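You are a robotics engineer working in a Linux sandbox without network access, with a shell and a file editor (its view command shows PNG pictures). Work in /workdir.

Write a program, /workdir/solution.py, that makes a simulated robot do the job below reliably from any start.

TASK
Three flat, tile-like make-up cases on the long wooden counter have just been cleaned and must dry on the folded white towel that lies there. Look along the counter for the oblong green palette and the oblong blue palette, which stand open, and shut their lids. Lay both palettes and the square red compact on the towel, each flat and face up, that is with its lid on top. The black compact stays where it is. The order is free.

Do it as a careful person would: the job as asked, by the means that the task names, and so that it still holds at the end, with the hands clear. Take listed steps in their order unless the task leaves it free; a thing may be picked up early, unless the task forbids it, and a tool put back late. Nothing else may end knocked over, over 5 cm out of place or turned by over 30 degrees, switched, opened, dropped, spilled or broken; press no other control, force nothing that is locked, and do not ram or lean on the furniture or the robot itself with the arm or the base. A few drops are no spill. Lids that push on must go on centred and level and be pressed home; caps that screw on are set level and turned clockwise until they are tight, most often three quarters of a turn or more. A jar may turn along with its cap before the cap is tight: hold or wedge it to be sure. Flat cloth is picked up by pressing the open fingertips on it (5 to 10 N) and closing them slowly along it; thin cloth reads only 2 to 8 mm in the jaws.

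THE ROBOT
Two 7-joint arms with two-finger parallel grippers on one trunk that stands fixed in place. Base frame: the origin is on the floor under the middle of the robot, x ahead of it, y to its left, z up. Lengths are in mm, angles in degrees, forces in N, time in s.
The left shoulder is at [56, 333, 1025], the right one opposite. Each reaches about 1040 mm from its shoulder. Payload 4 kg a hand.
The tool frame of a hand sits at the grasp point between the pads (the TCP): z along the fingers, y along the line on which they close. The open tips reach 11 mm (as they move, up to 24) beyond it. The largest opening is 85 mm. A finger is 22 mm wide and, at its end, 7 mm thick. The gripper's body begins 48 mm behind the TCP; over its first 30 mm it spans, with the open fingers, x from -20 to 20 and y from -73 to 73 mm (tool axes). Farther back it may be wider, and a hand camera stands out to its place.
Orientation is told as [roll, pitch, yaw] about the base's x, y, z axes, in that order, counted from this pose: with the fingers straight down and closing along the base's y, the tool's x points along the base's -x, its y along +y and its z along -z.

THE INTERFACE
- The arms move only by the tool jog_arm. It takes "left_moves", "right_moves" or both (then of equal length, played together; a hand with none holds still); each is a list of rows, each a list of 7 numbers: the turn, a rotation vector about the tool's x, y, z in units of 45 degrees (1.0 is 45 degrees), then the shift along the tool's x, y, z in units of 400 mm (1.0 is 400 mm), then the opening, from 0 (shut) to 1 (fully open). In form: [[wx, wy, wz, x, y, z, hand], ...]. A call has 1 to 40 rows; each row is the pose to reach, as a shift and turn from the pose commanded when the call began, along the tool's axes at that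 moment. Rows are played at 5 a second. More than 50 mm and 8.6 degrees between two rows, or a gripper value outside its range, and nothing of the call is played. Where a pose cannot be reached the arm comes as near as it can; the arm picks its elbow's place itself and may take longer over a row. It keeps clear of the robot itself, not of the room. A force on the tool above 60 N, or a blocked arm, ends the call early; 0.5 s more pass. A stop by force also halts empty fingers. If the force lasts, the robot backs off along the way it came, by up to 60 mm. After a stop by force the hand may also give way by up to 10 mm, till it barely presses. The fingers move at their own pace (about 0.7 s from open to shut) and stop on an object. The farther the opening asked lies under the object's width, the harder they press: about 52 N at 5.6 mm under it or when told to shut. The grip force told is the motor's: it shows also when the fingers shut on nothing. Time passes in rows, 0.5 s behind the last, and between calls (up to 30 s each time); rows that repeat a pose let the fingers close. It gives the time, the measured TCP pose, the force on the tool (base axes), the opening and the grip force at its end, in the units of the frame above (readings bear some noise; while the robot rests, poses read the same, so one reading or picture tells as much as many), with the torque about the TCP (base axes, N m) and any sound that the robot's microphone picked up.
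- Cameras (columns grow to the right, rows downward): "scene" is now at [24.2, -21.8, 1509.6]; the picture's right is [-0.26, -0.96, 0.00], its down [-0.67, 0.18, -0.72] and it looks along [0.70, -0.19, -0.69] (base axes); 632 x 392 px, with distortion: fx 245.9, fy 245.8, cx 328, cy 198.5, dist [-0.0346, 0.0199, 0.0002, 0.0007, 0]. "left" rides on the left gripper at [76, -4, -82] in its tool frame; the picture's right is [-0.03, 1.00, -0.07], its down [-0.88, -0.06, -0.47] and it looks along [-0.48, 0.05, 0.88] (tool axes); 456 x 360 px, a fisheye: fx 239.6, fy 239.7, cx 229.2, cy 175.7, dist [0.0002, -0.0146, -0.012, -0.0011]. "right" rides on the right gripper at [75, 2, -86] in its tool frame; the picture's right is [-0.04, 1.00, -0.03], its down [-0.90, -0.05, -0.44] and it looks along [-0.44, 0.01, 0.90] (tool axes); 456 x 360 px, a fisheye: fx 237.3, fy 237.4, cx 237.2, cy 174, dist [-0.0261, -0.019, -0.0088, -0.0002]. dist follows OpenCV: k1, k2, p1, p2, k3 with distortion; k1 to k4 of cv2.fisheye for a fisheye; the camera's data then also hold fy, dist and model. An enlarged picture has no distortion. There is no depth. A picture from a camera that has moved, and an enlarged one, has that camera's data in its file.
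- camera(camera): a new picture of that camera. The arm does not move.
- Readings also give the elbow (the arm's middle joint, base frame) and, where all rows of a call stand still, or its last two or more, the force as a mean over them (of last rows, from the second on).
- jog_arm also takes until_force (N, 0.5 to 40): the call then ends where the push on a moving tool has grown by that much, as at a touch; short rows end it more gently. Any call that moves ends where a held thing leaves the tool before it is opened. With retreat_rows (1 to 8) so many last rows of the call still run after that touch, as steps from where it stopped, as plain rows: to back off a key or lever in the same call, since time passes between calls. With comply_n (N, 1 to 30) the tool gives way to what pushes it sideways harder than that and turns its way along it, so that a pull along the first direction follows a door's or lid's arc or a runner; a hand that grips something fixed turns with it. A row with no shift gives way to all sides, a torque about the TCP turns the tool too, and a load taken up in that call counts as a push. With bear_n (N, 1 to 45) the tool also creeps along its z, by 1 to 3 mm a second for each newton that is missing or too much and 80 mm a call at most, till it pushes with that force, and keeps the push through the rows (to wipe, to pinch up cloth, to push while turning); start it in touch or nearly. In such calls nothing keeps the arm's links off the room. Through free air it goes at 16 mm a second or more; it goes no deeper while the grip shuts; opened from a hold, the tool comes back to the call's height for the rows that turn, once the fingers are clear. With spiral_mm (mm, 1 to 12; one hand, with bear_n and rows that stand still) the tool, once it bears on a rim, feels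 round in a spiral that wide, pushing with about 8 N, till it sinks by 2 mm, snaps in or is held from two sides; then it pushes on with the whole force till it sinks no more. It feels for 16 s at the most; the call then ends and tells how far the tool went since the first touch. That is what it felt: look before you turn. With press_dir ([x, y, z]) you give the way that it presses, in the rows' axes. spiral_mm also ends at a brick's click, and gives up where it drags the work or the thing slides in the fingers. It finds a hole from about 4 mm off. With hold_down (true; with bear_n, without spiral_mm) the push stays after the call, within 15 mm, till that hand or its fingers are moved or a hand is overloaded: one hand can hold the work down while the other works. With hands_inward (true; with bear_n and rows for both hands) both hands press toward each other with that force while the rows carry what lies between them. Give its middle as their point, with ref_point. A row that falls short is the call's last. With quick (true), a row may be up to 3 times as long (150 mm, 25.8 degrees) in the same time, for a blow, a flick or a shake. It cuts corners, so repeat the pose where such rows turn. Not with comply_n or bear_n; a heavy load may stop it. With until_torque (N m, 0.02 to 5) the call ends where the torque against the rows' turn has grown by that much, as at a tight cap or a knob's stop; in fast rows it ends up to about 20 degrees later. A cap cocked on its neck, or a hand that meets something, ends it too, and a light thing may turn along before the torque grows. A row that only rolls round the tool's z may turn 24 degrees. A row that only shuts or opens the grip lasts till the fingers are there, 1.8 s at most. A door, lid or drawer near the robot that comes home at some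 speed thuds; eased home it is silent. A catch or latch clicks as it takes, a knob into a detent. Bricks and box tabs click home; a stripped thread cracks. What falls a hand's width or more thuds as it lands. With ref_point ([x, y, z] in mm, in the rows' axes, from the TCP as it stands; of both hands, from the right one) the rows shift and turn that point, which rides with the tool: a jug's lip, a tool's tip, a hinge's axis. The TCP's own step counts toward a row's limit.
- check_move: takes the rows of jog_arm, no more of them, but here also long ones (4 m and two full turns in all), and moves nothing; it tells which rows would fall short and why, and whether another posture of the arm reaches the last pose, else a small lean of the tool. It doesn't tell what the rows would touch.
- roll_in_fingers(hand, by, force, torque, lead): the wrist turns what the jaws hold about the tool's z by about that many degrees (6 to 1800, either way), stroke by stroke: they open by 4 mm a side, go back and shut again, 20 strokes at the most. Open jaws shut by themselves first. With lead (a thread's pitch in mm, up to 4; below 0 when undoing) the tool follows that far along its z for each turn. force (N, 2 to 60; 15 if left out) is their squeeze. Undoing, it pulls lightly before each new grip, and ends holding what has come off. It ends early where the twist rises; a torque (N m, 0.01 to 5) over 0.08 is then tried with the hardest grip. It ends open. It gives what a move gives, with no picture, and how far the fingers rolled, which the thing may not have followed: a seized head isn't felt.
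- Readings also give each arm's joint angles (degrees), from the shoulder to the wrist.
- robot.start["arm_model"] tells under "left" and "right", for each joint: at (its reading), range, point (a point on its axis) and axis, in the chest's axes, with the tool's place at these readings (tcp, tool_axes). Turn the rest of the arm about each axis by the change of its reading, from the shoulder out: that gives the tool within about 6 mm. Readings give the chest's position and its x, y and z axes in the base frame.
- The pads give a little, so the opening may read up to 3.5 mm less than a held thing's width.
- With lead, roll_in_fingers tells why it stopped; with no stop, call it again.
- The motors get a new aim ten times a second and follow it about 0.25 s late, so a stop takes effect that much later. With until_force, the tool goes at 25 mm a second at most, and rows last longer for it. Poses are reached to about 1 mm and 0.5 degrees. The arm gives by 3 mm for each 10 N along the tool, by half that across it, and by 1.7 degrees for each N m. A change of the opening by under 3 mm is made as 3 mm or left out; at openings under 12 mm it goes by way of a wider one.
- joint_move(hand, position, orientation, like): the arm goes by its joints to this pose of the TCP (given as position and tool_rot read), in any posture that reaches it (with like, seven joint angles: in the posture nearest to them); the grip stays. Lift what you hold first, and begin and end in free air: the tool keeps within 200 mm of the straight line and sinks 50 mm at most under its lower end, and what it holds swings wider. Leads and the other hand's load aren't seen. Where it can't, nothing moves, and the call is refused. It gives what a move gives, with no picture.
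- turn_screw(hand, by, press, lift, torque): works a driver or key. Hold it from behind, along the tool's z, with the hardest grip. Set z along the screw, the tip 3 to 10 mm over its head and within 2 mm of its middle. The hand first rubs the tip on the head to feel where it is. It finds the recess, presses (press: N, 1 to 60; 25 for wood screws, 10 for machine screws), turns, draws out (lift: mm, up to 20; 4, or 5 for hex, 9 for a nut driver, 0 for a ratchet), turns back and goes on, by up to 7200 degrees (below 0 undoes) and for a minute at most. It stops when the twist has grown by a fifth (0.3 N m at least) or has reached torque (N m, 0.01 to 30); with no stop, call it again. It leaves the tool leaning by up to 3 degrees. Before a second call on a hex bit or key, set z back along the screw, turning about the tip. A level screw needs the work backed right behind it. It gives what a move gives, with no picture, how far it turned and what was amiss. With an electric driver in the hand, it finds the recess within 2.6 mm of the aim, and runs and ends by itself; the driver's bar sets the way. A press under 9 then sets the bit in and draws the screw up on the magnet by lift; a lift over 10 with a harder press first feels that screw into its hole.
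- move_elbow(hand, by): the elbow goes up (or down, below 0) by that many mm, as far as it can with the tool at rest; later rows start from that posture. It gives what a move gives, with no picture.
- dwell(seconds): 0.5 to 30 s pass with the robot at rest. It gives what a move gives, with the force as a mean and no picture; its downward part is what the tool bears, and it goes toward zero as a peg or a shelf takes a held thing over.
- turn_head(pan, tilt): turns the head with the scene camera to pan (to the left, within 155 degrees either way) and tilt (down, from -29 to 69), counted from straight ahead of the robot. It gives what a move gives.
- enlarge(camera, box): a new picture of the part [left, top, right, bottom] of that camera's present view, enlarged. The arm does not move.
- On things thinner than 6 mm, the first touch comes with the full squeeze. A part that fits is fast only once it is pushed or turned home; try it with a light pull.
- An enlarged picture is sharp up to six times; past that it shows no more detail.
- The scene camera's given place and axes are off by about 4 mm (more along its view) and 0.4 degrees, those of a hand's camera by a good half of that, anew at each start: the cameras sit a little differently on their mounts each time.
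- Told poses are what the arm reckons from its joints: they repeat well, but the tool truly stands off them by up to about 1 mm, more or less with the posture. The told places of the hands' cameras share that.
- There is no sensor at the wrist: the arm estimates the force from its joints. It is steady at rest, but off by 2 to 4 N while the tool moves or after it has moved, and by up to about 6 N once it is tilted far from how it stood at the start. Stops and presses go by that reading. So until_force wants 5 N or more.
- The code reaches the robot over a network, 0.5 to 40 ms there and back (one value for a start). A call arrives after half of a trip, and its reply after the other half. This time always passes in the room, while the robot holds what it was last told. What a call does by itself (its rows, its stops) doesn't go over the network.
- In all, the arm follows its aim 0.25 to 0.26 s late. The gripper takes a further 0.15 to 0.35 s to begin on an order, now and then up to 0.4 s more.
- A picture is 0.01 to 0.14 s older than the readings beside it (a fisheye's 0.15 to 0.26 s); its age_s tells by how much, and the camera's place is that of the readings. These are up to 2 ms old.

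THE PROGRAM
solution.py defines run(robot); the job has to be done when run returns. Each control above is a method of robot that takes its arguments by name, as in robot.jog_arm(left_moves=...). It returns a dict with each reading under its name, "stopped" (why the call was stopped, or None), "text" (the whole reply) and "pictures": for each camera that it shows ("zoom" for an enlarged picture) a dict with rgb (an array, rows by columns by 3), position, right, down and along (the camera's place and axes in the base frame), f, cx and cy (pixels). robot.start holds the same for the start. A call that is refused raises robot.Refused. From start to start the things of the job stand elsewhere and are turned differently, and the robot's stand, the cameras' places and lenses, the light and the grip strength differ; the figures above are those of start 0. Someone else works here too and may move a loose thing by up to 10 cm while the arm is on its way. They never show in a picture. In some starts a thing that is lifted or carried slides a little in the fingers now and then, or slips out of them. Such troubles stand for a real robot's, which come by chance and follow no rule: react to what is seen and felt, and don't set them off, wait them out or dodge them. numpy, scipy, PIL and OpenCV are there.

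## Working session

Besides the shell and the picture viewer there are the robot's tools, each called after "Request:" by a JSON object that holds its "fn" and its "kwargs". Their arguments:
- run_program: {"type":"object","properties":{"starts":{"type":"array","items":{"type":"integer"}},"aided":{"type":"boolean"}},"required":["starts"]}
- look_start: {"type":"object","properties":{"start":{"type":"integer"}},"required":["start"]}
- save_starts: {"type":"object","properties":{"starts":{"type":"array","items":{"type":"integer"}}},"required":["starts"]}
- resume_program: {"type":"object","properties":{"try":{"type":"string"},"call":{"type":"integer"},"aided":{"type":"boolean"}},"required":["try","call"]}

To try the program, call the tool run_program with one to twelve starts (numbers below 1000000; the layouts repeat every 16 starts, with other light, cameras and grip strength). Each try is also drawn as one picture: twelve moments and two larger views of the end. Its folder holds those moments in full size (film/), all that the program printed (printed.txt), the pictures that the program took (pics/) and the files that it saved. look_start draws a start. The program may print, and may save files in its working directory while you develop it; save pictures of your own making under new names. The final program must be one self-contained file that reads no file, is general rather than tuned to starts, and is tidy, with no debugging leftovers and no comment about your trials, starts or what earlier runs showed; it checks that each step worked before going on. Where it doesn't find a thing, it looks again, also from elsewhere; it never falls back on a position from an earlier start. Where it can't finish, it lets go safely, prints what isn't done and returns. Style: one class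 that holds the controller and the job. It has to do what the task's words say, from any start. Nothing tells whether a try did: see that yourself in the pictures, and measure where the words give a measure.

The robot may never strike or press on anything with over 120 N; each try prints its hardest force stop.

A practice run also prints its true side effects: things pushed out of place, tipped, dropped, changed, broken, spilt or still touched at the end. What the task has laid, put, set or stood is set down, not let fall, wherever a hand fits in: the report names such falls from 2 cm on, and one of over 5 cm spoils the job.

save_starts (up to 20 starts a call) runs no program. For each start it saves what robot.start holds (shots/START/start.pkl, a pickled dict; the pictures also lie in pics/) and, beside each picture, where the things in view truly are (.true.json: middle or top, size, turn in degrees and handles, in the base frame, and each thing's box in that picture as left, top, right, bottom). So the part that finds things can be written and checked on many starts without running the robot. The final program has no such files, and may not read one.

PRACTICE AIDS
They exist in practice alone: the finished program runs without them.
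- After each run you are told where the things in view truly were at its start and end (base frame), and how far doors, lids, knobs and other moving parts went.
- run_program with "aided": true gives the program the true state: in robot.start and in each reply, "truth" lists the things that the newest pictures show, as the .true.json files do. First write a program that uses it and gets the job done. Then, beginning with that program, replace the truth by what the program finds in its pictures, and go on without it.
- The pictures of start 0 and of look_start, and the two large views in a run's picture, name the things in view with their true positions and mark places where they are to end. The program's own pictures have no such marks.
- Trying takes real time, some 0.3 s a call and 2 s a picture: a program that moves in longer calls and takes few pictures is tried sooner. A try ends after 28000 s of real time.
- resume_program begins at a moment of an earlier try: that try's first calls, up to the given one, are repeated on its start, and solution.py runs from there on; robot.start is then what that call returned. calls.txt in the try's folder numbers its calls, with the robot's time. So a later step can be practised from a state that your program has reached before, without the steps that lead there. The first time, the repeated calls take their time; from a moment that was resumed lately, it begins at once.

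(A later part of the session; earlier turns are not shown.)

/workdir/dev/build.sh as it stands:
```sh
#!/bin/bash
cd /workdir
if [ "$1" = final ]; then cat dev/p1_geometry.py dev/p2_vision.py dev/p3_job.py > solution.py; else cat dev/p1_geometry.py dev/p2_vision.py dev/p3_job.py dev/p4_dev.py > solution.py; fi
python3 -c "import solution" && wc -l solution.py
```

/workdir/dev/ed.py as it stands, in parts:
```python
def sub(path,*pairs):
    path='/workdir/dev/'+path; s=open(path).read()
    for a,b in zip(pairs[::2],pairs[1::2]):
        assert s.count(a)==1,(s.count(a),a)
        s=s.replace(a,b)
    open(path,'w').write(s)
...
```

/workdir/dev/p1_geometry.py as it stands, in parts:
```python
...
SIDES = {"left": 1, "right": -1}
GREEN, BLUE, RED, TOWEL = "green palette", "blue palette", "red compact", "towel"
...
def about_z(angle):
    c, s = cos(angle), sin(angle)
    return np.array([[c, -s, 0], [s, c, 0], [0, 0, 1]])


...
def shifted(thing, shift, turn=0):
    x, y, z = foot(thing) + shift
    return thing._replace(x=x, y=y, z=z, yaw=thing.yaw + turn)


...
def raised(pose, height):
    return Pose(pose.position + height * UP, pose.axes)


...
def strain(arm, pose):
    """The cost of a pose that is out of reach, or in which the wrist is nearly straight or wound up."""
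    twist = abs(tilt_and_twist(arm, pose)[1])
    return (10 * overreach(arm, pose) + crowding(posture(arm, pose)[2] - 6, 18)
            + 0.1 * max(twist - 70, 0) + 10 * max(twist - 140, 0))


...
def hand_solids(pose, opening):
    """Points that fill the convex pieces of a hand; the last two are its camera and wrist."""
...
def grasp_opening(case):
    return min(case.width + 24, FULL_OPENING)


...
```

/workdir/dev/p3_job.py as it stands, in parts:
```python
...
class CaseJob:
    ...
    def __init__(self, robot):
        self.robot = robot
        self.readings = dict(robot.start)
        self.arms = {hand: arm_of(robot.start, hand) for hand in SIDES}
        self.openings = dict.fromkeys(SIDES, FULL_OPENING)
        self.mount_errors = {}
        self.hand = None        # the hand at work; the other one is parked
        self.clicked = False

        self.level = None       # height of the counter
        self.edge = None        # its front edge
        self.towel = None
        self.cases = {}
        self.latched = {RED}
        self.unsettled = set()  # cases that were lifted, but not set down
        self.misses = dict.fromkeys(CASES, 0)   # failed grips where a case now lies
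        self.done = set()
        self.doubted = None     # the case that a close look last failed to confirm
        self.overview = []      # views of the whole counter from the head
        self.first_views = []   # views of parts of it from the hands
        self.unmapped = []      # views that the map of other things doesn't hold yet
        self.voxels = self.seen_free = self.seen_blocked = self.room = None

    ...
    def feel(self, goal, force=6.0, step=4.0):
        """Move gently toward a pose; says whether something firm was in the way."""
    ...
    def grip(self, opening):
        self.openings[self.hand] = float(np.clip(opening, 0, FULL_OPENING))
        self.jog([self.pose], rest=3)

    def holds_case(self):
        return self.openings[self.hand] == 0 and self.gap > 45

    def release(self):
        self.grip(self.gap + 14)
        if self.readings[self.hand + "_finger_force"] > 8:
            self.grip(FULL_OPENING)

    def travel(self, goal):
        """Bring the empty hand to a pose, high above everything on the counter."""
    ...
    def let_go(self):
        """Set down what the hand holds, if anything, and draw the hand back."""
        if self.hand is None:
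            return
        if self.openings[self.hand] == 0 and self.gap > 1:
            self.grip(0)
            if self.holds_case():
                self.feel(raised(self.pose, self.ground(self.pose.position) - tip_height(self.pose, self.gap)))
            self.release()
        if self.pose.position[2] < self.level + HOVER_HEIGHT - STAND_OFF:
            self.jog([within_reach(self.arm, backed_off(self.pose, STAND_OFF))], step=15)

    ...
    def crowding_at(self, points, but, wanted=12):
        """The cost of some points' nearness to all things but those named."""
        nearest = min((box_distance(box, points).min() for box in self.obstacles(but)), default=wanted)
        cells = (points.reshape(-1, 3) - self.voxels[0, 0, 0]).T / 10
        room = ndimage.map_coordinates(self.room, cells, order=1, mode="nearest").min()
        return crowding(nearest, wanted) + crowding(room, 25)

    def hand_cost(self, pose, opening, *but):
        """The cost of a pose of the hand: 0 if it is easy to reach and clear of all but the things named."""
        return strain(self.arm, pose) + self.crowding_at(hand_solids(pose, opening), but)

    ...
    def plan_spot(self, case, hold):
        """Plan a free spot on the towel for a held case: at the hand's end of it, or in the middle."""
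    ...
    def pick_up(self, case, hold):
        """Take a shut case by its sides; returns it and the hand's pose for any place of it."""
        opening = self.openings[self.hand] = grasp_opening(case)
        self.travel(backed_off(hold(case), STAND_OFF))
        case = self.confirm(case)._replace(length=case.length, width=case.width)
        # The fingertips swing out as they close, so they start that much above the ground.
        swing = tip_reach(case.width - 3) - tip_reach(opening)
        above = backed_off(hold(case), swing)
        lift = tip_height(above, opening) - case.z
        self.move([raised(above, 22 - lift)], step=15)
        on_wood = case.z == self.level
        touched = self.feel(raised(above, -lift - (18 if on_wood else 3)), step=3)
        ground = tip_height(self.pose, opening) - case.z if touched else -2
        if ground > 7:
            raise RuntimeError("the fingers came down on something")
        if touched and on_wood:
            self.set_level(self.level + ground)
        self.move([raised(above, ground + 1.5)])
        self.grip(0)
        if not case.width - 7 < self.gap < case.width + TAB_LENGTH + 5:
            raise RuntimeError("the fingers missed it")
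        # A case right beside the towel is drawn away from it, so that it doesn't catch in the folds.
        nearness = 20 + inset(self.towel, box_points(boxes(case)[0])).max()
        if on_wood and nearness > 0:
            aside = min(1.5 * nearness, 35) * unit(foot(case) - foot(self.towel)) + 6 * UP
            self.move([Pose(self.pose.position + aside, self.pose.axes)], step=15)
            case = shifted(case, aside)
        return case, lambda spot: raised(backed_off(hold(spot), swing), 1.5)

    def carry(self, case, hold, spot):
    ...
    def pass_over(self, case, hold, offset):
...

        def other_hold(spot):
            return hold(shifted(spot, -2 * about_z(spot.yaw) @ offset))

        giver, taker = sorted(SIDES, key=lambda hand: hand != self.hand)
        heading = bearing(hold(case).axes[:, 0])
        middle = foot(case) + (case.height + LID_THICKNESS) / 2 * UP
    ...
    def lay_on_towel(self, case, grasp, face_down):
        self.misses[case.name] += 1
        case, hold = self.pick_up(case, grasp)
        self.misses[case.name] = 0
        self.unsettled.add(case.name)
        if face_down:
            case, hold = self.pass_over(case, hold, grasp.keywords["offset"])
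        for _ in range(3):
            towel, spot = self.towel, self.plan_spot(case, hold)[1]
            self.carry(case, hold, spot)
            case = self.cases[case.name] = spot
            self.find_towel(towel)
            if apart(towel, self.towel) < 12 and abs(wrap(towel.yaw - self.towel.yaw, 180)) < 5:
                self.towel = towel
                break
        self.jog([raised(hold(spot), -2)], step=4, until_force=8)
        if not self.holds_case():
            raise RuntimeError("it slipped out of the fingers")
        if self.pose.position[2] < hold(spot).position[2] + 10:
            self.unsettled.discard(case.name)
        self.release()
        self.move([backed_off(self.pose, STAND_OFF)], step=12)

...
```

```bash
cd /workdir && sed -n 312,485p dev/p3_job.py
```

```text
            rating, case, view = self.inspect(rough)
            if rating > (0.55 if last and apart(case, last) < 130 else 0.75):
                break
            if rating > 0.55:
                fair.append((rating, case))
        else:
            if not fair:
                raise RuntimeError("it was not found")
            _, case, view = self.inspect(max(fair)[1])
        self.unmapped.append(view)
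        self.cases[name] = case
        return case, view

    def lies_face_down(self, case, view):
        if case.lid or not lacks_lettering(view, case):
            return False
        self.hover(foot(case), (-60, 80))
        return lacks_lettering(self.hand_view(foot(case), 130), case)

    def confirm(self, case):
        """Measure a case once more from close by, as it may have been moved meanwhile."""
        view = self.hand_view(foot(case) + 15 * UP, 95)
        colour = likeness(view, case.name)
        rating, seen = track_case(view, colour, edge_image(view, colour), case, doubt=3)
        if rating > 0.5 and max(apart(seen, case), abs(seen.yaw - case.yaw)) < (16 if rating > 0.85 else 8):
            return seen._replace(length=case.length, width=case.width)
        if self.doubted and apart(self.doubted, case) < 5:
            return case     # found there again from above, so it is this view that is poor
        self.doubted = case
        raise RuntimeError("it is not where it was")

    def map_clutter(self):
        """Update the map of other things: whatever stands where no view has shown bare wood."""
        if self.voxels is None:
            self.voxels = grid(np.arange(300, 1100, 10), np.arange(-1000, 1000, 10),
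                               self.level + np.arange(8, 200, 10))
            self.seen_free, self.seen_blocked = np.zeros((2, *self.voxels.shape[:3]), bool)
            self.unmapped += self.overview + self.first_views
        for view in self.unmapped:
            wood = ndimage.maximum_filter(ndimage.minimum_filter(ndimage.median_filter(bare_wood(view), 3), 13), 9)
            known = silhouette(view, self.obstacles(), 14)
            labels = sample(np.select([view.hidden, wood, known], [0, 1, 0], 2),
                            project(view, self.voxels), outside=0, order=0)
            self.seen_free |= labels == 1
            self.seen_blocked |= labels == 2
        self.unmapped = []
        filled = self.seen_blocked & ~self.seen_free & (self.beyond_edge(self.voxels) > 20)
        self.room = 10 * ndimage.distance_transform_edt(~np.logical_and.accumulate(filled, axis=2))

    # ---- planning

    def obstacles(self, but=()):
        return [box for thing in (self.towel, *self.cases.values()) if thing.name not in but
                for box in boxes(thing)]

    def crowding_at(self, points, but, wanted=12):
        """The cost of some points' nearness to all things but those named."""
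        nearest = min((box_distance(box, points).min() for box in self.obstacles(but)), default=wanted)
        cells = (points.reshape(-1, 3) - self.voxels[0, 0, 0]).T / 10
        room = ndimage.map_coordinates(self.room, cells, order=1, mode="nearest").min()
        return crowding(nearest, wanted) + crowding(room, 25)

    def hand_cost(self, pose, opening, *but):
        """The cost of a pose of the hand: 0 if it is easy to reach and clear of all but the things named."""
        return strain(self.arm, pose) + self.crowding_at(hand_solids(pose, opening), but)

    def approach_costs(self, pose, opening, *but):
        return (self.hand_cost(backed_off(pose, distance), opening, *but) for distance in (0, STAND_OFF))

    def plan_push(self, case):
        def costs(hold):
            return (self.hand_cost(hold(case._replace(lid=lid)), 0, case.name) for lid in (case.lid + 25, 0))

        return cheapest([(lean / 3, partial(push_pose, turn=turn, lean=lean))
                         for turn, lean in product((0, 180), (0, 15, 30))], costs)

    def plan_grasp(self, case, purpose=None):
        """Plan a grip on a shut case.

        To "lay" it, a good spot on the towel has to be in reach with that grip;
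        to "pass" it, the grip has to leave room for the other hand.
        """
        def costs(hold):
            yield from self.approach_costs(hold(case), grasp_opening(case), case.name,
                                           TOWEL if case.z > self.level else None)
            yield max(self.plan_spot(case, hold)[0] - 60, 0) if purpose == "lay" else 0

        # The pads go beside the tab, or on the sides that have none; else on the tab itself.
        grips = [] if purpose == "pass" else [(25, turn, [0, -TAB_LENGTH / 2, 0]) for turn in (0, 180)]
        if case.name == RED:
            grips += [(0, turn, [0, -17 * sin(turn) * (purpose == "pass"), 0]) for turn in (90, 270)]
        else:
            grips += [(3 + x * cos(turn) / 8, turn, [x, 0, 0]) for turn, x in product((0, 180), (-24, 24))]
        return cheapest([(cost + extra, partial(grasp_pose, turn=turn, lean=lean, offset=offset))
                         for cost, turn, offset in grips for extra, lean in ((0, 22), (15, 32), (30, 8))], costs)

    def plan_slide(self, holds, lids, least=0):
        """Plan where to slide a case, by least mm or more, so that there is room to shut it and pick it up.

        holds are (cost, hold, the case once it is held); lids are (cost, lid angle to end at).
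        """
        def costs(option):
            hold, start, end = option
            yield crowding(self.beyond_edge(box_points(boxes(end)[0])).min(), 25)
            yield self.crowding_at(box_points(boxes(end)[0], SURFACE), [end.name], wanted=25)
            yield from self.approach_costs(hold(end), PINCH_OPENING, end.name)
            for case in stages(start, end, 5)[:-1]:
                points = np.vstack([box_points(box, SURFACE) for box in boxes(case)])
                yield (self.crowding_at(points, [case.name]) + self.hand_cost(hold(case), 10, case.name)) / 2
            yield self.plan_push(end)[0] if end.lid else 0
            yield self.plan_grasp(end._replace(lid=0))[0]

        steps = (-150, -110, -75, -45, -20, 0, 20, 45, 75, 110, 150)
        slides = [(0.25 * np.hypot(x, y) + 0.25 * abs(turn), [x, y, 0], turn)
                  for x, y, turn in product(steps, steps, range(-80, 81, 20)) if np.hypot(x, y) >= least]
        return cheapest([(cost + effort + extra, (hold, start, shifted(start, shift, turn)._replace(lid=lid)))
                         for cost, hold, start in sorted(holds, key=lambda entry: entry[0])[:3]
                         for effort, shift, turn in slides for extra, lid in lids], costs)

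    def plan_swing(self, case):
        holds = []
        for side, lean in product((-1, 1), (0, 18, 36)):
            options = [(lean / 6 + abs(offset) / 4 + angle / 2,
                        (partial(pinch_pose, side=side, lean=lean, offset=offset), straightened(case, angle)))
                       for offset, angle in product((-32, 0, 32), (0, 12, 24))]
            cost, option = cheapest(
                options, lambda option: self.approach_costs(option[0](option[1]), PINCH_OPENING, case.name))
            holds.append((cost, *option))
        return self.plan_slide(holds, ((0, 48), (12, 56), (30, 64)))

    def plan_drag(self, case):
        holds = [partial(drag_pose, turn=turn, lean=lean) for turn, lean in product(range(0, 360, 90), (0, 25))]
        return self.plan_slide([(sum(self.approach_costs(hold(case), PINCH_OPENING, case.name)), hold, case)
                                for hold in holds], [(0, 0)], least=40)

    def plan_spot(self, case, hold):
        """Plan a free spot on the towel for a held case: at the hand's end of it, or in the middle."""
        def costs(spot):
            points = box_points(boxes(spot)[0], SURFACE)
            margin = inset(towel, points).min()
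            gap = min((-inset(other, points).max() for other in others), default=np.inf)
            yield 4 * crowding(margin, 45) + 4 * crowding(gap, 40) + 1e4 * (min(margin, gap) < 10)
            yield self.hand_cost(raised(hold(spot), 35), grasp_opening(case), TOWEL, case.name)

        towel, side = self.towel, SIDES[self.hand]
        others = [other for other in self.cases.values() if other.name != case.name]
        more_to_bring = any(side * (other.y - towel.y) > 0 and not self.lies_on_towel(other) for other in others)
        options = []
        for along, across in product(np.linspace(-0.36, 0.36, 19), np.linspace(-0.3, 0.3, 11)):
            x, y, z = foot(towel) + about_z(towel.yaw % 180) @ [side * along * towel.length, across * towel.width,
                                                                towel.height - 2]
            detour = min(np.hypot((along - lane) * towel.length, across * towel.width) / 2 + 20 * spare
                         for lane, spare in ((0, not more_to_bring), (0.28, more_to_bring)))
            options += [(detour + abs(wrap(turn, 180)) / 3, case._replace(x=x, y=y, z=z, yaw=towel.yaw + 90 + turn))
                        for turn in range(0, 360, 30)]
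        return cheapest(options, costs)

    # ---- handling

    def set_level(self, level):
        self.level = level
        self.towel = self.towel._replace(z=level)

    def touch_counter(self):
        """Take the counter's exact height by a gentle touch on a bare place."""
        places = [self.on_counter(y) - [x, 0, 0] for x, y in product((30, 70, 110), range(-600, 601, 30))]
        poses = [Pose(place + tip_reach(0) * UP, hand_axes(0)) for place in places]
        cost, pose = cheapest([(np.linalg.norm(pose.position - self.pose.position) / 50, pose) for pose in poses],
                              lambda pose: [strain(self.arm, pose), self.crowding_at(hand_solids(pose, 0), [], 60)])
        if cost < 60:
            self.openings[self.hand] = 0
            self.travel(raised(pose, 70))
            if self.feel(raised(pose, -20)) and tip_height(self.pose, 0) < self.level + 12:
                self.set_level(tip_height(self.pose, 0))
```

```bash
cd /workdir && cat dev/p1_geometry.py
```

```text
"""Shut the green and blue palettes and lay them and the red compact on the towel.

The head camera finds the things and the hand cameras measure them, by fitting
box models to their outlines. A palette slides away if its lid is merely pushed,
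so the lid is pinched and swung half way down before it is pressed home.
Lengths are in mm, angles in degrees, forces in N; places are in the base frame.
"""
from collections import namedtuple
from functools import partial
from itertools import product

import cv2
import numpy as np
from scipy import ndimage
from scipy.spatial.transform import Rotation

# A case or the towel: middle of its underside, heading of its length, size, and
# lid angle. The hinge runs along the length, on the left of that heading.
Thing = namedtuple("Thing", "name x y z yaw length width height lid")
Box = namedtuple("Box", "centre axes half")
Pose = namedtuple("Pose", "position axes")
Arm = namedtuple("Arm", "shoulder upper fore hand")
# A pinhole picture with balanced colours; hidden marks where the robot is in the way.
View = namedtuple("View", "origin axes f centre rgb hidden")

UP = np.array([0.0, 0.0, 1.0])
FINGERS_DOWN = np.diag([-1.0, 1.0, -1.0])
SIDES = {"left": 1, "right": -1}
GREEN, BLUE, RED, TOWEL = "green palette", "blue palette", "red compact", "towel"
CASES = (GREEN, BLUE, RED)

# Rough length, width and height (of a case: without its lid) that fits start from.
SIZES = {GREEN: (110, 60, 8), BLUE: (110, 60, 8), RED: (68, 68, 9), TOWEL: (370, 250, 87)}
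# Hue, hue tolerance and full saturation in log-chroma space.
HUES = {GREEN: (195, 30, 0.22), BLUE: (112, 42, 0.25), RED: (22, 12, 0.6)}
WOOD = np.array([190.0, 140.0, 105.0], np.float32)
WHITE = 235.0
LID_THICKNESS = 5.0
TAB_LENGTH = 5.0

FULL_OPENING = 85.0
FINGER_BREADTH = 22.0
FINGER_THICKNESS = 7.5
PINCH_OPENING = 28.0
PINCH_DEPTH = 16.0    # how far the fingertips reach over the edge of a lid
PUSH_INSET = 10.0     # how far from its front edge a lid is pushed
STAND_OFF = 50.0      # from this far off the hand takes its last look and goes straight in
HOVER_HEIGHT = 225.0  # of an empty hand above the counter

CORNERS = np.array(list(product((-1.0, 1.0), repeat=3)))
SURFACE = np.array(list(product(np.linspace(-1, 1, 7), np.linspace(-1, 1, 5), (-1.0, 1.0))))
# Weights that turn the eight corners of a solid into a lattice of points within it.
LATTICE = np.array([np.prod(1 + CORNERS * point, axis=1) / 8
                    for point in product(np.linspace(-1, 1, 4), repeat=3)])


# ---------------------------------------------------------------- geometry

def wrap(angle, period=360):
    return (angle + period / 2) % period - period / 2


def sin(angle):
    return np.sin(np.radians(angle))


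def cos(angle):
    return np.cos(np.radians(angle))


def acos(value):
    return np.degrees(np.arccos(np.clip(value, -1, 1)))


def bearing(vector):
    return np.degrees(np.arctan2(vector[1], vector[0]))


def unit(vector):
    return vector / max(np.linalg.norm(vector), 1e-9)


def about_x(angle):
    c, s = cos(angle), sin(angle)
    return np.array([[1, 0, 0], [0, c, -s], [0, s, c]])


def about_y(angle):
    c, s = cos(angle), sin(angle)
    return np.array([[c, 0, s], [0, 1, 0], [-s, 0, c]])


def about_z(angle):
    c, s = cos(angle), sin(angle)
    return np.array([[c, -s, 0], [s, c, 0], [0, 0, 1]])


def ramp(value, zero_at, one_at):
    return np.clip((value - zero_at) / (one_at - zero_at), 0, 1)


def grid(*ranges):
    return np.stack(np.meshgrid(*ranges, indexing="ij"), axis=-1)


def rough_thing(name, place):
    return Thing(name, *place, 0, *SIZES[name], 0)


def foot(thing):
    return np.array([thing.x, thing.y, thing.z])


def shifted(thing, shift, turn=0):
    x, y, z = foot(thing) + shift
    return thing._replace(x=x, y=y, z=z, yaw=thing.yaw + turn)


def apart(first, second):
    return np.hypot(first.x - second.x, first.y - second.y)


def stages(start, end, count):
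    """A case at even steps of its way from one state to another."""
    return [Thing(start.name, *values) for values in np.linspace(start[1:], end[1:], count + 1)[1:]]


def lid_frame(case):
    """Middle of the hinge; x runs along it, the lid lies along -y, z is its outside."""
    axes = about_z(case.yaw)
    hinge = foot(case) + axes @ [0, case.width / 2, case.height]
    return Pose(hinge, axes @ about_x(-case.lid))


def boxes(thing):
    """The body of a thing and, for a case, its lid."""
    half = np.array([thing.length, thing.width, thing.height]) / 2
    parts = [Box(foot(thing) + UP * half[2], about_z(thing.yaw), half)]
    if thing.name != TOWEL:
        hinge, axes = lid_frame(thing)
        half = np.array([half[0], half[1], LID_THICKNESS / 2])
        parts.append(Box(hinge + axes @ [0, -half[1], half[2]], axes, half))
    return parts


def box_points(box, local=CORNERS):
    return box.centre + (local * box.half) @ box.axes.T


def box_distance(box, points):
    """Distance of points from a box, negative inside it."""
    beyond = np.abs((points - box.centre) @ box.axes) - box.half
    return np.linalg.norm(np.maximum(beyond, 0), axis=-1) + np.minimum(beyond.max(axis=-1), 0)


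def inset(thing, points):
    """How far points lie within the edges of a thing, seen from above."""
    local = np.abs((points - foot(thing)) @ about_z(thing.yaw))
    return np.minimum(thing.length / 2 - local[..., 0], thing.width / 2 - local[..., 1])


# ------------------------------------------------------------ arm and hand

def arm_of(start, hand):
    model = start["arm_model"][hand]
    shoulder, elbow, wrist = np.array(model["point"], float)[[1, 3, 5]]
    lengths = np.linalg.norm([elbow - shoulder, wrist - elbow, model["tcp"] - wrist], axis=1)
    return Arm(start["chest position"] + shoulder @ np.array(start["chest axes"]), *lengths)


def tool_pose(readings, hand):
    turn = Rotation.from_euler("xyz", readings[hand + "_tool_rot"], degrees=True)
    return Pose(np.array(readings[hand + "_position"], float), turn.as_matrix() @ FINGERS_DOWN)


def hand_axes(heading, lean=0):
    """Fingers down and the camera toward heading; with lean the fingers point that way too."""
    return about_z(heading + 180) @ FINGERS_DOWN @ about_y(lean)


def backed_off(pose, distance):
    return Pose(pose.position - distance * pose.axes[:, 2], pose.axes)


def raised(pose, height):
    return Pose(pose.position + height * UP, pose.axes)


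def tilt_and_twist(arm, pose):
    """The hand's tilt (a rotation vector), and its camera's turn from facing away from the shoulder."""
    tilt = unit(np.cross(-UP, pose.axes[:, 2])) * acos(-pose.axes[2, 2])
    camera_side = Rotation.from_rotvec(-np.radians(tilt)).apply(pose.axes[:, 0])
    return tilt, wrap(bearing(camera_side) - bearing(pose.position - arm.shoulder))


def between(arm, start, end, step):
    """Poses at most step mm apart from start to end; the wrist never turns past its stop."""
    def coordinates(pose):
        tilt, twist = tilt_and_twist(arm, pose)
        return np.r_[pose.position, tilt, twist + bearing(pose.position - arm.shoulder)]

    first, last = coordinates(start), coordinates(end)
    shift, turn = np.linalg.norm((last - first)[:3]), np.linalg.norm((last - first)[3:])
    count = int(max(shift / step, turn / min(step / 2, 6))) + 1
    return [Pose(row[:3], Rotation.from_rotvec(np.radians(row[3:6])).as_matrix() @ hand_axes(row[6]))
            for row in np.linspace(first, last, count + 1)[1:]]


def posture(arm, pose):
    """With the elbow up: the arm's spare length, the wrist's bend, and how much of that is downward."""
    line = backed_off(pose, arm.hand).position - arm.shoulder
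    span, along = np.linalg.norm(line), unit(line)
    across = unit(UP - along * along[2])
    dip = acos((arm.fore ** 2 + span ** 2 - arm.upper ** 2) / (2 * arm.fore * span))
    forearm, below = along * cos(dip) - across * sin(dip), -along * sin(dip) - across * cos(dip)
    return arm.upper + arm.fore - span, acos(forearm @ pose.axes[:, 2]), 90 - acos(below @ pose.axes[:, 2])


def overreach(arm, pose):
    """By about how many mm a pose overstretches the arm or overbends its wrist."""
    spare, bend, _ = posture(arm, pose)
    return max(20 - spare, 4 * (bend - 109), 0)


def strain(arm, pose):
    """The cost of a pose that is out of reach, or in which the wrist is nearly straight or wound up."""
    twist = abs(tilt_and_twist(arm, pose)[1])
    return (10 * overreach(arm, pose) + crowding(posture(arm, pose)[2] - 6, 18)
            + 0.1 * max(twist - 70, 0) + 10 * max(twist - 140, 0))


def within_reach(arm, pose):
    """A pose in free air, drawn toward the shoulder as far as need be."""
    inward = unit((arm.shoulder - pose.position) * [1, 1, 0])
    nearer = [Pose(pose.position + distance * inward, pose.axes) for distance in range(0, 400, 5)]
    return next((other for other in nearer if overreach(arm, other) == 0), nearer[-1])


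def tip_reach(opening):
    """How far the fingertips, which swing on an arc, stand beyond the TCP."""
    return np.sqrt(57.5 ** 2 - (opening / 2 - 5.7) ** 2) - 33


def low_tip(opening):
    """The point, in the tool's frame, between the tips' edges that are lowest when the hand leans."""
    return np.array([-FINGER_BREADTH / 2, 0, tip_reach(opening)])


def tip_height(pose, opening):
    return (pose.position + pose.axes @ low_tip(opening))[2]


def hand_solids(pose, opening):
    """Points that fill the convex pieces of a hand; the last two are its camera and wrist."""
    tip, pad = tip_reach(opening), opening / 2
    # Cuts through a finger from tip to palm: z, half breadth, inner y, outer y.
    cuts = [(tip, 11, pad, pad + 8), (tip - 36, 12, pad, pad + 14), (tip - 47, 19, pad, pad + 31),
            (tip - 68, 20, pad / 2, pad / 2 + 49), (tip - 90, 20, 0, pad / 6 + 63)]
    solids = [[(x * breadth, side * y, z) for z, breadth, *ys in pair for y in ys for x in (-1, 1)]
              for side in (-1, 1) for pair in zip(cuts, cuts[1:])]
    solids += [list(product(*bounds)) for bounds in (
        ((-20, 20), (-43, 43), (-78, -48)), ((-38, 38), (-43, 43), (-150, -70)),
        ((55, 100), (-20, 20), (-150, -68)), ((-48, 82), (-48, 48), (-260, -150)))]
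    return pose.position + LATTICE @ np.array(solids) @ pose.axes.T


def hover_pose(arm, place, level):
    """The pose from which the hand's camera looks down on a place."""
    axes = hand_axes(bearing(place - arm.shoulder), 20)
    sight = axes @ [0.1, 0, 1]
    height = max(level + HOVER_HEIGHT - place[2], 0.75 * HOVER_HEIGHT)
    return within_reach(arm, Pose(place + sight * height / sight[2], axes))


def pinch_pose(case, side, lean, offset):
    """The fingertips on both faces of the lid, offset from the middle of its edge."""
    hinge, lid = lid_frame(case)
    axes = lid @ [[side, 0, 0], [0, 0, 1], [0, -side, 0]] @ about_y(lean)
    tips = hinge + lid @ [offset, PINCH_DEPTH - case.width, LID_THICKNESS / 2]
    return backed_off(Pose(tips, axes), tip_reach(LID_THICKNESS))


def straightened(case, angle):
    """A case whose lid has been turned forward by jaws that keep its edge in place."""
    slide = (case.width - PINCH_DEPTH / 3) * (cos(case.lid - angle) - cos(case.lid))
    return shifted(case, about_z(case.yaw) @ [0, slide, 0])._replace(lid=case.lid - angle)


def push_pose(case, turn, lean, inward=PUSH_INSET):
    """The front edge of the shut fingertips on the lid, inward from the lid's front edge."""
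    hinge, lid = lid_frame(case)
    axes = hand_axes(case.yaw + turn, lean)
    contact = hinge + lid @ [0, inward - case.width, LID_THICKNESS]
    tips = contact + about_z(case.yaw) @ [0, FINGER_THICKNESS, 0]
    return Pose(tips - axes @ (low_tip(0) * [lean > 0, 1, 1]), axes)


def drag_pose(case, turn, lean):
    """Both fingertips on the middle of a shut case."""
    axes = hand_axes(case.yaw + turn, lean)
    return Pose(foot(case) + (case.height + LID_THICKNESS) * UP - axes @ low_tip(PINCH_OPENING), axes)


def grasp_opening(case):
    return min(case.width + 24, FULL_OPENING)


def grasp_pose(case, turn, lean, offset):
    """The open fingertips on the ground at both sides of a shut case, offset from its middle."""
    axes = hand_axes(case.yaw + turn, lean)
    tips = foot(case) + about_z(case.yaw) @ offset - about_z(case.yaw + turn) @ [0.4 * FINGER_BREADTH, 0, 0]
    return Pose(tips - axes @ low_tip(grasp_opening(case)), axes)


def crowding(clearance, wanted):
    """The cost of having less clearance than wanted: 100 at a touch."""
    return 100 * max(1 - clearance / wanted, 0) ** 2


def cheapest(options, further_costs):
    """The best of (cost, option) pairs, once all of further_costs(option) are added."""
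    best = (np.inf, None)
    for total, option in sorted(options, key=lambda pair: pair[0]):
        if total >= best[0]:
            break
        for cost in further_costs(option):
            total += cost
            if total >= best[0]:
                break
        else:
            best = (total, option)
    return best
```

```bash
cd /workdir && cat dev/p2_vision.py; cat dev/x_flip.py
```

```text
# ------------------------------------------------------------------ vision

def camera_axes(picture):
    return np.array([picture["right"], picture["down"], picture["along"]], float).T


def make_view(picture):
    """A view from an enlarged picture, balanced on the wood or else on the towel."""
    rgb = cv2.GaussianBlur(np.asarray(picture["rgb"], np.float32), (0, 0), 0.8)
    red, blue = chroma(rgb)
    wood = (red > 0.05) & (red < 0.65) & (blue < 0.02) & (red - blue > 0.3) & (rgb[..., 1] > 40)
    if wood.mean() > 0.15:
        rgb *= WOOD / np.median(rgb[wood], axis=0)
    else:
        rgb *= WHITE / (np.percentile(rgb, 70, axis=(0, 1)) + 1)
    return View(np.array(picture["position"], float), camera_axes(picture), picture["f"],
                np.array([picture["cx"], picture["cy"]]), rgb, np.zeros(rgb.shape[:2], bool))


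def project(view, points):
    local = (points - view.origin) @ view.axes
    return local[..., :2] / np.maximum(local[..., 2:], 1.0) * view.f + view.centre


def depth(view, points):
    return (points - view.origin) @ view.axes[:, 2]


def on_plane(view, pixels, z):
    """Where the rays through pixels meet the level plane at height z."""
    slopes = (np.asarray(pixels, float) - view.centre) / view.f
    rays = slopes @ view.axes[:, :2].T + view.axes[:, 2]
    return view.origin + rays * (z - view.origin[2]) / np.minimum(rays[..., 2:], -1e-3)


def pixels_per_mm(view, point):
    return view.f / max(depth(view, point), 30.0)


def pixel_grid(view):
    rows, columns = view.hidden.shape
    return grid(np.arange(rows), np.arange(columns))[..., ::-1]


def sample(image, pixels, outside=np.nan, order=1):
    return ndimage.map_coordinates(np.asarray(image, np.float32), [pixels[..., 1], pixels[..., 0]],
                                   order=order, cval=outside)


def visible(view, image):
    """An image with NaN wherever the robot is in the way."""
    return np.where(view.hidden, np.nan, image).astype(np.float32)


def paint(image, pixels, value=1):
    """Fill the convex hull of some pixels."""
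    hull = cv2.convexHull(np.round(np.clip(pixels, -1e4, 1e4) * 8).astype(np.int32))
    cv2.fillConvexPoly(image, hull, value, shift=3)


def cover(view, solids):
    """The pixels that convex solids, each given as points, cover."""
    mask = np.zeros(view.hidden.shape, np.uint8)
    for points in solids:
        ahead = points[depth(view, points) > 20]
        if len(ahead):
            paint(mask, project(view, ahead))
    return mask > 0


def silhouette(view, shape, margin=0.0):
    return cover(view, [box_points(box._replace(half=box.half + margin), SURFACE) for box in shape])


def chroma(rgb):
    logs = np.log(rgb + 10)
    return logs[..., 0] - logs[..., 1], logs[..., 2] - logs[..., 1]


def likeness(view, name):
    """How well each pixel matches the colour of a thing, from 0 to 1."""
    red, blue = chroma(view.rgb)
    saturation, brightness = np.hypot(red, blue), view.rgb.mean(axis=-1)
    if name == TOWEL:
        return visible(view, ramp(saturation, 0.32, 0.2) * ramp(brightness, 30, 70))
    hue, tolerance, full = HUES[name]
    off_hue = np.abs(wrap(bearing((red, blue)) - hue))
    return visible(view, ramp(off_hue, tolerance + 12, tolerance) * ramp(saturation, full / 2, full)
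                   * ramp(brightness, 190, 130))


def bare_wood(view):
    red, blue = chroma(view.rgb)
    return ((red > 0.15) & (red < 0.55) & (blue > -0.56) & (blue < -0.14) & (red + blue > -0.19)
            & (view.rgb[..., 1] > 18))


def darkness(view):
    return ramp(np.log(view.rgb[..., :2].mean(axis=-1) + 5), np.log(170), np.log(40))


def edge_image(view, colour):
    """An image that steps down from a case to its surroundings."""
    foreign = np.minimum(0.6 * darkness(view) + 0.6 * ~bare_wood(view), 1)
    return (0.25 * colour + 0.75 * np.maximum(colour, foreign)).astype(np.float32)


def outline(view, shape):
    """Samples of the outline of some boxes: for each, box coordinates and outward pixel normals."""
    covered = silhouette(view, shape).astype(np.float32)
    spacing = np.median(shape[0].half) / 10
    samples = []
    for box in shape:
        eye = (view.origin - box.centre) @ box.axes / box.half
        points, normals = [np.zeros((0, 3))], [np.zeros((0, 2))]
        for along, first, second in product(range(3), (-1, 1), (-1, 1)):
            i, j = (along + 1) % 3, (along + 2) % 3
            count = int(2 * box.half[along] / spacing) - 2
            if count < 2 or (eye[i] * first > 1) == (eye[j] * second > 1):
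                continue
            local = np.zeros((count, 3))
            local[:, along] = np.linspace(-0.88, 0.88, count)
            local[:, i], local[:, j] = first, second
            pixels = project(view, box_points(box, local))
            normal = unit(pixels[-1] - pixels[0])[::-1] * [1, -1]
            normal *= np.sign(normal @ (pixels[0] - project(view, box.centre)))
            outer = sample(covered, pixels + 3 * normal, outside=0, order=0) == 0
            points.append(local[outer])
            normals.append(np.tile(normal, (outer.sum(), 1)))
        samples.append((np.vstack(points), np.vstack(normals)))
    return samples


def outline_pixels(view, shape, samples):
    return project(view, np.vstack([box_points(box, local) for box, (local, _) in zip(shape, samples)]))


def find_edges(view, image, shape, reach):
    """Seek an edge up to reach mm to either side of the outline of some boxes.

    Returns the outline samples, their normals, each edge's offset in pixels and
    its strength (NaN where the outline can't be seen).
    """
    samples = outline(view, shape)
    normals = np.vstack([normal for _, normal in samples])
    span = max(round(reach * pixels_per_mm(view, shape[0].centre)), 2)
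    steps = np.arange(-span - 2, span + 2.1, 0.5)
    lines = outline_pixels(view, shape, samples)[:, None] + steps[:, None] * normals[:, None]
    profiles = sample(image, lines)
    drops = profiles[:, :-8] - profiles[:, 8:]
    sharpness = drops + profiles[:, 3:-5] - profiles[:, 5:-3]
    steps = steps[4:-4]
    best = np.argmax(np.nan_to_num(sharpness) * (1 - 0.3 * (steps / span) ** 2), axis=1)
    strength = drops[np.arange(len(best)), best]
    strength[np.isnan(drops[:, len(steps) // 2])] = np.nan
    return samples, normals, steps[best], strength


def fit_outline(view, image, shape_for, spreads, reaches):
    """The changes, of about the size of spreads, with which shape_for(changes) lies on edges."""
    steps = np.diag(np.array(spreads, float))
    change = np.zeros(len(steps))
    for reach in reaches:
        shape = shape_for(change @ steps)
        samples, normals, offsets, strength = find_edges(view, image, shape, reach)
        pixels = outline_pixels(view, shape, samples)
        nudged = [outline_pixels(view, shape_for(change @ steps + step / 100), samples) for step in steps]
        slopes = 100 * ((nudged - pixels) * normals).sum(axis=-1).T
        noise = max(0.3 * reach * pixels_per_mm(view, shape[0].centre), 0.8)
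        update = np.zeros(len(steps))
        for _ in range(6):
            misfit = (offsets - slopes @ update) / noise
            weights = ramp(np.nan_to_num(strength), 0.08, 0.4) / (1 + misfit ** 2) / (2 * noise) ** 2
            weighted = slopes.T * weights
            update = np.linalg.solve(weighted @ slopes + np.eye(len(steps)), weighted @ offsets - change)
        change += update
    return change @ steps


def refine(view, image, guess, spreads, reaches):
    """Fit the fields of a thing that are named in spreads; a case keeps its proportions."""
    def varied(changes):
        thing = guess._replace(**{field: getattr(guess, field) + change
                                  for field, change in zip(spreads, changes)})
        scale = 1 if guess.name == TOWEL else thing.width / guess.width
        return thing._replace(length=thing.length * scale, height=thing.height * scale)

    return varied(fit_outline(view, image, lambda changes: boxes(varied(changes)),
                              list(spreads.values()), reaches))


def support(view, image, thing, reach):
    """The share of a thing's visible outline that lies on edges; less if little is visible."""
    strength = find_edges(view, image, boxes(thing), reach)[3]
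    seen = ~np.isnan(strength)
    return ramp(strength[seen], 0.08, 0.3).mean() * ramp(seen.mean(), 0.1, 0.35) if seen.any() else 0.0


def explained(view, colour, thing):
    """The share of its colour in and around a thing that lies within its outline."""
    inside, around = (np.nansum(colour[silhouette(view, boxes(thing), margin)]) for margin in (2, 35))
    return inside / (around + 10)


def template(view, thing, corner, scale, size):
    """Masks of where a thing shows its own colour, and where its pans or mirror."""
    labels = np.zeros((size, size), np.uint8)
    parts = list(zip(boxes(thing), (1, -1)))
    hinge, lid = lid_frame(thing)
    if (view.origin - hinge) @ lid[:, 2] < 0:
        parts.reverse()
    for box, inside in parts:
        paint(labels, (project(view, box_points(box)) - corner) * scale, 1)
        if thing.lid > 0 and inside * (view.origin - box.centre) @ box.axes[:, 2] > box.half[2]:
            lining = CORNERS * [0.88, 0.78, 0] + [0, 0, inside]
            paint(labels, (project(view, box_points(box, lining)) - corner) * scale, 2)
    return (labels == 1).astype(np.float32), (labels == 2).astype(np.float32)


def match_shapes(view, colour, guesses, slack):
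    """Slide guesses, all at one place, up to slack mm over a colour map: (score, thing) each."""
    first = guesses[0]
    cell = first.width / 40
    scale = 1 / (cell * pixels_per_mm(view, foot(first)))
    size, border = int(2.2 * first.length / cell), int(slack / cell)
    middle = project(view, foot(first))
    corner = middle - size / 2 / scale
    steps = np.arange(-border, size + border) / scale
    patch = sample(colour, grid(steps, steps)[..., ::-1] + corner)
    on_body, on_lining = np.nan_to_num(patch - 0.3), np.nan_to_num(0.5 * patch - 0.02)
    matches = []
    for guess in guesses:
        body, lining = template(view, guess, corner, scale, size)
        scores = (cv2.matchTemplate(on_body, body, cv2.TM_CCORR)
                  + cv2.matchTemplate(on_lining, lining, cv2.TM_CCORR))
        _, score, _, at = cv2.minMaxLoc(scores)
        place = on_plane(view, middle + (np.array(at) - border) / scale, guess.z)
        matches.append((score * cell ** 2 / (first.length * first.width), shifted(guess, place - foot(guess))))
    return sorted(matches, reverse=True)


def lid_face(view, image, case, along, across):
    """Samples of an image on the outside of a lid, at shares of its length and width from its middle."""
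    hinge, lid = lid_frame(case)
    local = grid(along * case.length, (across - 0.5) * case.width, [LID_THICKNESS])[:, :, 0]
    return sample(visible(view, image), project(view, hinge + local @ lid.T))


def plainness(view, case):
    """0 if the straight edges of pans show where the outside of the lid should be, else 1."""
    hinge, lid = lid_frame(case)
    if unit(view.origin - hinge) @ lid[:, 2] < 0.45:
        return 1.0
    grey = lid_face(view, np.log(view.rgb.mean(axis=-1) + 20), case,
                    np.linspace(-0.42, 0.42, 36), np.linspace(-0.3, 0.3, 9))
    bends = np.sort(np.nan_to_num(np.diff(grey, 2, axis=0)), axis=1)
    return ramp(np.maximum([bends[:, 2] - 0.02, -bends[:, -3] - 0.02], 0).sum(), 1.3, 0.6)


def lacks_lettering(view, case):
    """Whether the top of a shut case is free of glare and yet shows none of the lid's lettering."""
    shares = np.linspace(-0.22, 0.22, 40)
    grey = lid_face(view, view.rgb[..., :2].min(axis=-1) + 30, case, shares, shares)
    if not np.median(grey) < 115:
        return False
    return np.percentile(np.abs(np.log(grey / ndimage.median_filter(grey, 15))), 95) < 0.16


def credibility(view, colour, case):
    """From 0 to 1: whether size, lid angle, darkness, colour and lid face are those of a case."""
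    inside = silhouette(view, boxes(case)) & ~view.hidden
    if not inside.any() or (case.lid and not 12 < case.lid < 125):
        return 0.0
    return (ramp(abs(case.width / SIZES[case.name][1] - 1), 0.25, 0.15)
            * ramp(np.mean(view.rgb[inside].mean(axis=-1) < 100), 0, 0.25)
            * ramp(colour[inside].mean(), 0.01, 0.05) * plainness(view, case))


def track_case(view, colour, image, guess, doubt=10):
    """A case fitted near a guess, with a rating from 0 to 1 of how well the picture agrees."""
    spreads = {"x": doubt, "y": doubt, "yaw": doubt, "width": doubt / 5, "lid": doubt if guess.lid else 0}
    case = refine(view, image, guess, spreads, (7, 5, 3, 2))
    return credibility(view, colour, case) * support(view, image, case, 1.5) * explained(view, colour, case), case


def fit_case(view, rough):
    """The best (rating, case) near a rough place, whatever its heading and lid angle."""
    colour = likeness(view, rough.name)
    image = edge_image(view, colour)
    guesses = [rough]
    for lid, keep in ((0, 2), (30, 2), (50, 3), (70, 2), (90, 3), (110, 3)):
        shapes = [rough._replace(yaw=yaw, lid=lid) for yaw in range(0, 360 if lid else 180, 12)]
        guesses += [guess for _, guess in match_shapes(view, colour, shapes, 55)[:keep]]
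    fits = [track_case(view, colour, image, guess) for guess in guesses]
    best = max(fit for fit in fits if fit[1].lid)[1]
    fits += [track_case(view, colour, image, best._replace(lid=best.lid + turn)) for turn in (-20, -10, 10, 20)]
    rating, case = max(fits, key=lambda fit: fit[0] * (1 if fit[1].lid else 1.1))
    cut_off = np.isnan(sample(view.hidden, project(view, box_points(boxes(case)[0])))).any()
    return rating * (0.7 if cut_off else 1), case


def turned_to_tab(view, case):
    """A shut case with the heading that puts its front at the side where the gold tab shows."""
    def gold_at_front(other):
        local = grid(np.arange(-6, 7), np.arange(-4, 2) - other.width / 2, [other.height + LID_THICKNESS])
        return np.nansum(sample(gold, project(view, foot(other) + local @ about_z(other.yaw).T)))

    red, blue = chroma(view.rgb)
    gold = visible(view, ramp(-blue - red, 0.1, 0.4) * ramp(-blue, 0.2, 0.4))
    turns = (0, 90, 180, 270) if case.name == RED else (0, 180)
    return max((shifted(case, 0, turn) for turn in turns), key=gold_at_front)


def colour_spots(view, name, places, count):
    """The places (one for each pixel, NaN if ruled out) with the most of a thing's colour around."""
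    colour = np.nan_to_num(likeness(view, name)) * np.isfinite(places[..., 0])
    if colour.sum() < 10:
        return []
    length, width, _ = SIZES[name]
    window = max(int(width * pixels_per_mm(view, np.nanmedian(places, axis=(0, 1)))), 3)
    blur = partial(ndimage.uniform_filter, size=window, mode="constant")
    density = blur(blur(colour)) * np.isfinite(places[..., 0])
    spots = []
    while len(spots) < count and density.max() > 0.008:
        spots.append(places[np.unravel_index(density.argmax(), density.shape)])
        density[np.linalg.norm(places - spots[-1], axis=-1) < 1.1 * length] = 0
    return spots


def fit_towel(view, rough, measure):
    """The best (rating, towel) near a rough place; with measure its size is fitted too."""
    colour = likeness(view, TOWEL)
    guesses = [rough]
    for slack in (150, 60):
        shapes = [guesses[-1]._replace(yaw=yaw) for yaw in range(0, 180, 6)]
        guesses.append(match_shapes(view, colour, shapes, slack)[0][1])
    spreads = {"x": 20, "y": 20, "yaw": 8, **({"length": 15, "width": 10, "height": 2} if measure else {})}
    fits = [refine(view, colour, guess, spreads, (25, 15, 10, 8)) for guess in guesses]
    return max((support(view, colour, towel, 8) * explained(view, colour, towel), towel) for towel in fits)


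def mount_error(views, tool, opening):
    """How far, in the tool's axes, a hand's camera sits from its told place.

    The views show its own fingertips before different backgrounds; tool is the pose of the last.
    """
    half = np.array([FINGER_BREADTH, FINGER_THICKNESS, 20]) / 2
    centres = np.array([[0, side * (opening / 2 + half[1]), tip_reach(opening) - half[2]] for side in (-1, 1)])

    def fingertips(error):
        return [Box(tool.position + tool.axes @ (centre - error), tool.axes, half) for centre in centres]

    image = ramp(np.max([view.rgb[..., 0] for view in views], axis=0), 190, 50)
    return fit_outline(views[-1], image, fingertips, (2.5, 2.5, 2.5), (6, 4, 2, 1))


def plane_height(first, second, heights):
    """The height at which the wood grain of two views coincides, and how well it does."""
    def grain(view):
        grey = np.log(view.rgb.mean(axis=-1) + 10)
        detail = np.clip(grey - cv2.GaussianBlur(grey, (0, 0), 4), -0.1, 0.1)
        return visible(view, np.where(bare_wood(view), detail, np.nan))

    here, there = grain(first)[::3, ::3], grain(second)
    pixels, here = pixel_grid(first)[::3, ::3][~np.isnan(here)], here[~np.isnan(here)]
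    scores = []
    for z in heights:
        other = sample(there, project(second, on_plane(first, pixels, z)))
        both = ~np.isnan(other)
        scores.append(np.corrcoef(here[both], other[both])[0, 1] if both.sum() > 500 else 0)
    return heights[int(np.argmax(scores))], max(scores)


def front_edge(view, z):
    """Two points (x, y) of the counter's front edge, from a view down onto it, and how clear it is."""
    xs = view.origin[0] + np.arange(-330, 0, 2.0)
    ys = view.origin[1] + np.arange(-300, 300, 5.0)
    wood = visible(view, bare_wood(view))
    lines = []
    for slope in np.arange(-0.35, 0.35, 0.005):
        places = grid(xs, ys, [z])[:, :, 0]
        places[..., 0] += slope * (ys - view.origin[1])
        strip = sample(wood, project(view, places))
        rise = np.nansum(strip[4:] - strip[:-4], axis=1) + np.nansum(strip[3:-1] - strip[1:-3], axis=1)
        lines.append((rise.max() / (2 * len(ys)), places[rise.argmax() + 2, [30, -30], :2].tolist()))
    return max(lines)[::-1]

# ---- experiment: turn each case face down once, so that it has to be turned back
_lfd=CaseJob.lies_face_down
def _lfd2(self,case,view):
    r=_lfd(self,case,view)
    if r: print(case.name,'seen face down')
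    if not case.lid and case.name in self.latched and case.z==self.level and not r and not _J.get(('f',id(self),case.name)): return True
    if r: _J[('f',id(self),case.name)]=1
    return r
CaseJob.lies_face_down=_lfd2
```

```bash
cd /workdir && cat dev/ed.py && cat > /tmp/e.py <<'EOF'
exec(open('/workdir/dev/ed.py').read())
J='dev/p3_job.py'; G='dev/p1_geometry.py'
sub(G,'''SIDES = {"left": 1, "right": -1}
''','''SIDES = {"left": 1, "right": -1}
OTHER_HAND = {"left": "right", "right": "left"}
''')
sub(J,'''        self.hand = None        # the hand at work; the other one is parked
''','''        self.hand = None        # the hand at work; the other one is parked
        self.picked_at = {}     # where a hand took up the case that it holds
''')
sub(J,'''    def release(self):
        self.grip(self.gap + 14)
''','''    def release(self):
        self.picked_at.pop(self.hand, None)
        self.grip(self.gap + 14)
''')
sub(J,'''        """Set down what the hand holds, if anything, and draw the hand back."""
''','''        """Put back what the hand holds, if anything, and draw the hand away."""
''')
sub(J,'''            if self.holds_case():
                self.feel(raised(self.pose, self.ground''','''            if self.holds_case() and self.hand in self.picked_at:
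                self.travel(raised(self.picked_at.pop(self.hand), 20))
            if self.holds_case():
                self.feel(raised(self.pose, self.ground''')
sub(J,'''            case = shifted(case, aside)
        return case, lambda''','''            case = shifted(case, aside)
        self.picked_at[self.hand] = self.pose
        return case, lambda''')
sub(J,'''        To "lay" it, a good spot on the towel has to be in reach with that grip;
        to "pass" it, the grip has to leave room for the other hand.
''','''        To "lay" it, a good spot on the towel has to be in reach with that grip;
        to "pass" it, the grip has to leave room for the other hand, which then lays it.
''')
sub(J,'''            yield max(self.plan_spot(case, hold)[0] - 60, 0) if purpose == "lay" else 0
''','''            if purpose == "lay":
                yield max(self.plan_spot(case, hold, self.hand)[0] - 60, 0)
            elif purpose == "pass":
                taken = partial(at_other_end, hold, hold.keywords["offset"])
                yield max(self.plan_spot(case, taken, OTHER_HAND[self.hand])[0] - 60, 0)
''')
sub(J,'''    def plan_spot(self, case, hold):''','''    def plan_spot(self, case, hold, hand):''')
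sub(J,'''            yield self.hand_cost(raised(hold(spot), 35), grasp_opening(case), TOWEL, case.name)

        towel, side = self.towel, SIDES[self.hand]
''','''            pose = raised(hold(spot), 35)
            yield strain(self.arms[hand], pose)
            yield self.crowding_at(hand_solids(pose, grasp_opening(case)), [TOWEL, case.name])

        towel, side = self.towel, SIDES[hand]
''')
sub(J,'''self.plan_spot(case, hold)[1]''','''self.plan_spot(case, hold, self.hand)[1]''')
sub(J,'''        def other_hold(spot):
            return hold(shifted(spot, -2 * about_z(spot.yaw) @ offset))

        giver, taker = sorted(SIDES, key=lambda hand: hand != self.hand)
''','''        giver, taker = self.hand, OTHER_HAND[self.hand]
        other_hold = partial(at_other_end, hold, offset)
''')
sub(G,'''def crowding(clearance, wanted):''','''def at_other_end(hold, offset, case):
    """A hold that is offset from the middle of a case, moved as far to the other side."""
    return hold(shifted(case, -2 * about_z(case.yaw) @ offset))


def crowding(clearance, wanted):''')
EOF
python3 /tmp/e.py && dev/build.sh && cat dev/p4_dev.py
```

```text
def sub(path,*pairs):
    path='/workdir/dev/'+path; s=open(path).read()
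    for a,b in zip(pairs[::2],pairs[1::2]):
        assert s.count(a)==1,(s.count(a),a)
        s=s.replace(a,b)
    open(path,'w').write(s)
def redef(path,name,text):
    """replace a def (function or method) by text"""
    import re
    path='/workdir/dev/'+path; L=open(path).read().split('\n')
    idx=[i for i,l in enumerate(L) if re.match(r'( {4})?def %s\('%name,l)]; assert len(idx)==1,(name,idx)
    i=idx[0]; ind=len(L[i])-len(L[i].lstrip()); j=i+1
    while j<len(L) and (not L[j].strip() or len(L[j])-len(L[j].lstrip())>ind): j+=1
    k=j
    while not L[k-1].strip(): k-=1
    L[i:(k if text else j)]=text.strip('\n').split('\n') if text else []
    open(path,'w').write('\n'.join(L))Traceback (most recent call last):
  File "/tmp/e.py", line 3, in <module>
    sub(G,'''SIDES = {"left": 1, "right": -1}
    ~~~^^^^^^^^^^^^^^^^^^^^^^^^^^^^^^^^^^^^^^
    ''','''SIDES = {"left": 1, "right": -1}
    ^^^^^^^^^^^^^^^^^^^^^^^^^^^^^^^^^^^^^^^
    OTHER_HAND = {"left": "right", "right": "left"}
    ^^^^^^^^^^^^^^^^^^^^^^^^^^^^^^^^^^^^^^^^^^^^^^^
    ''')
    ^^^^
  File "<string>", line 2, in sub
FileNotFoundError: [Errno 2] No such file or directory: '/workdir/dev/dev/p1_geometry.py'
```

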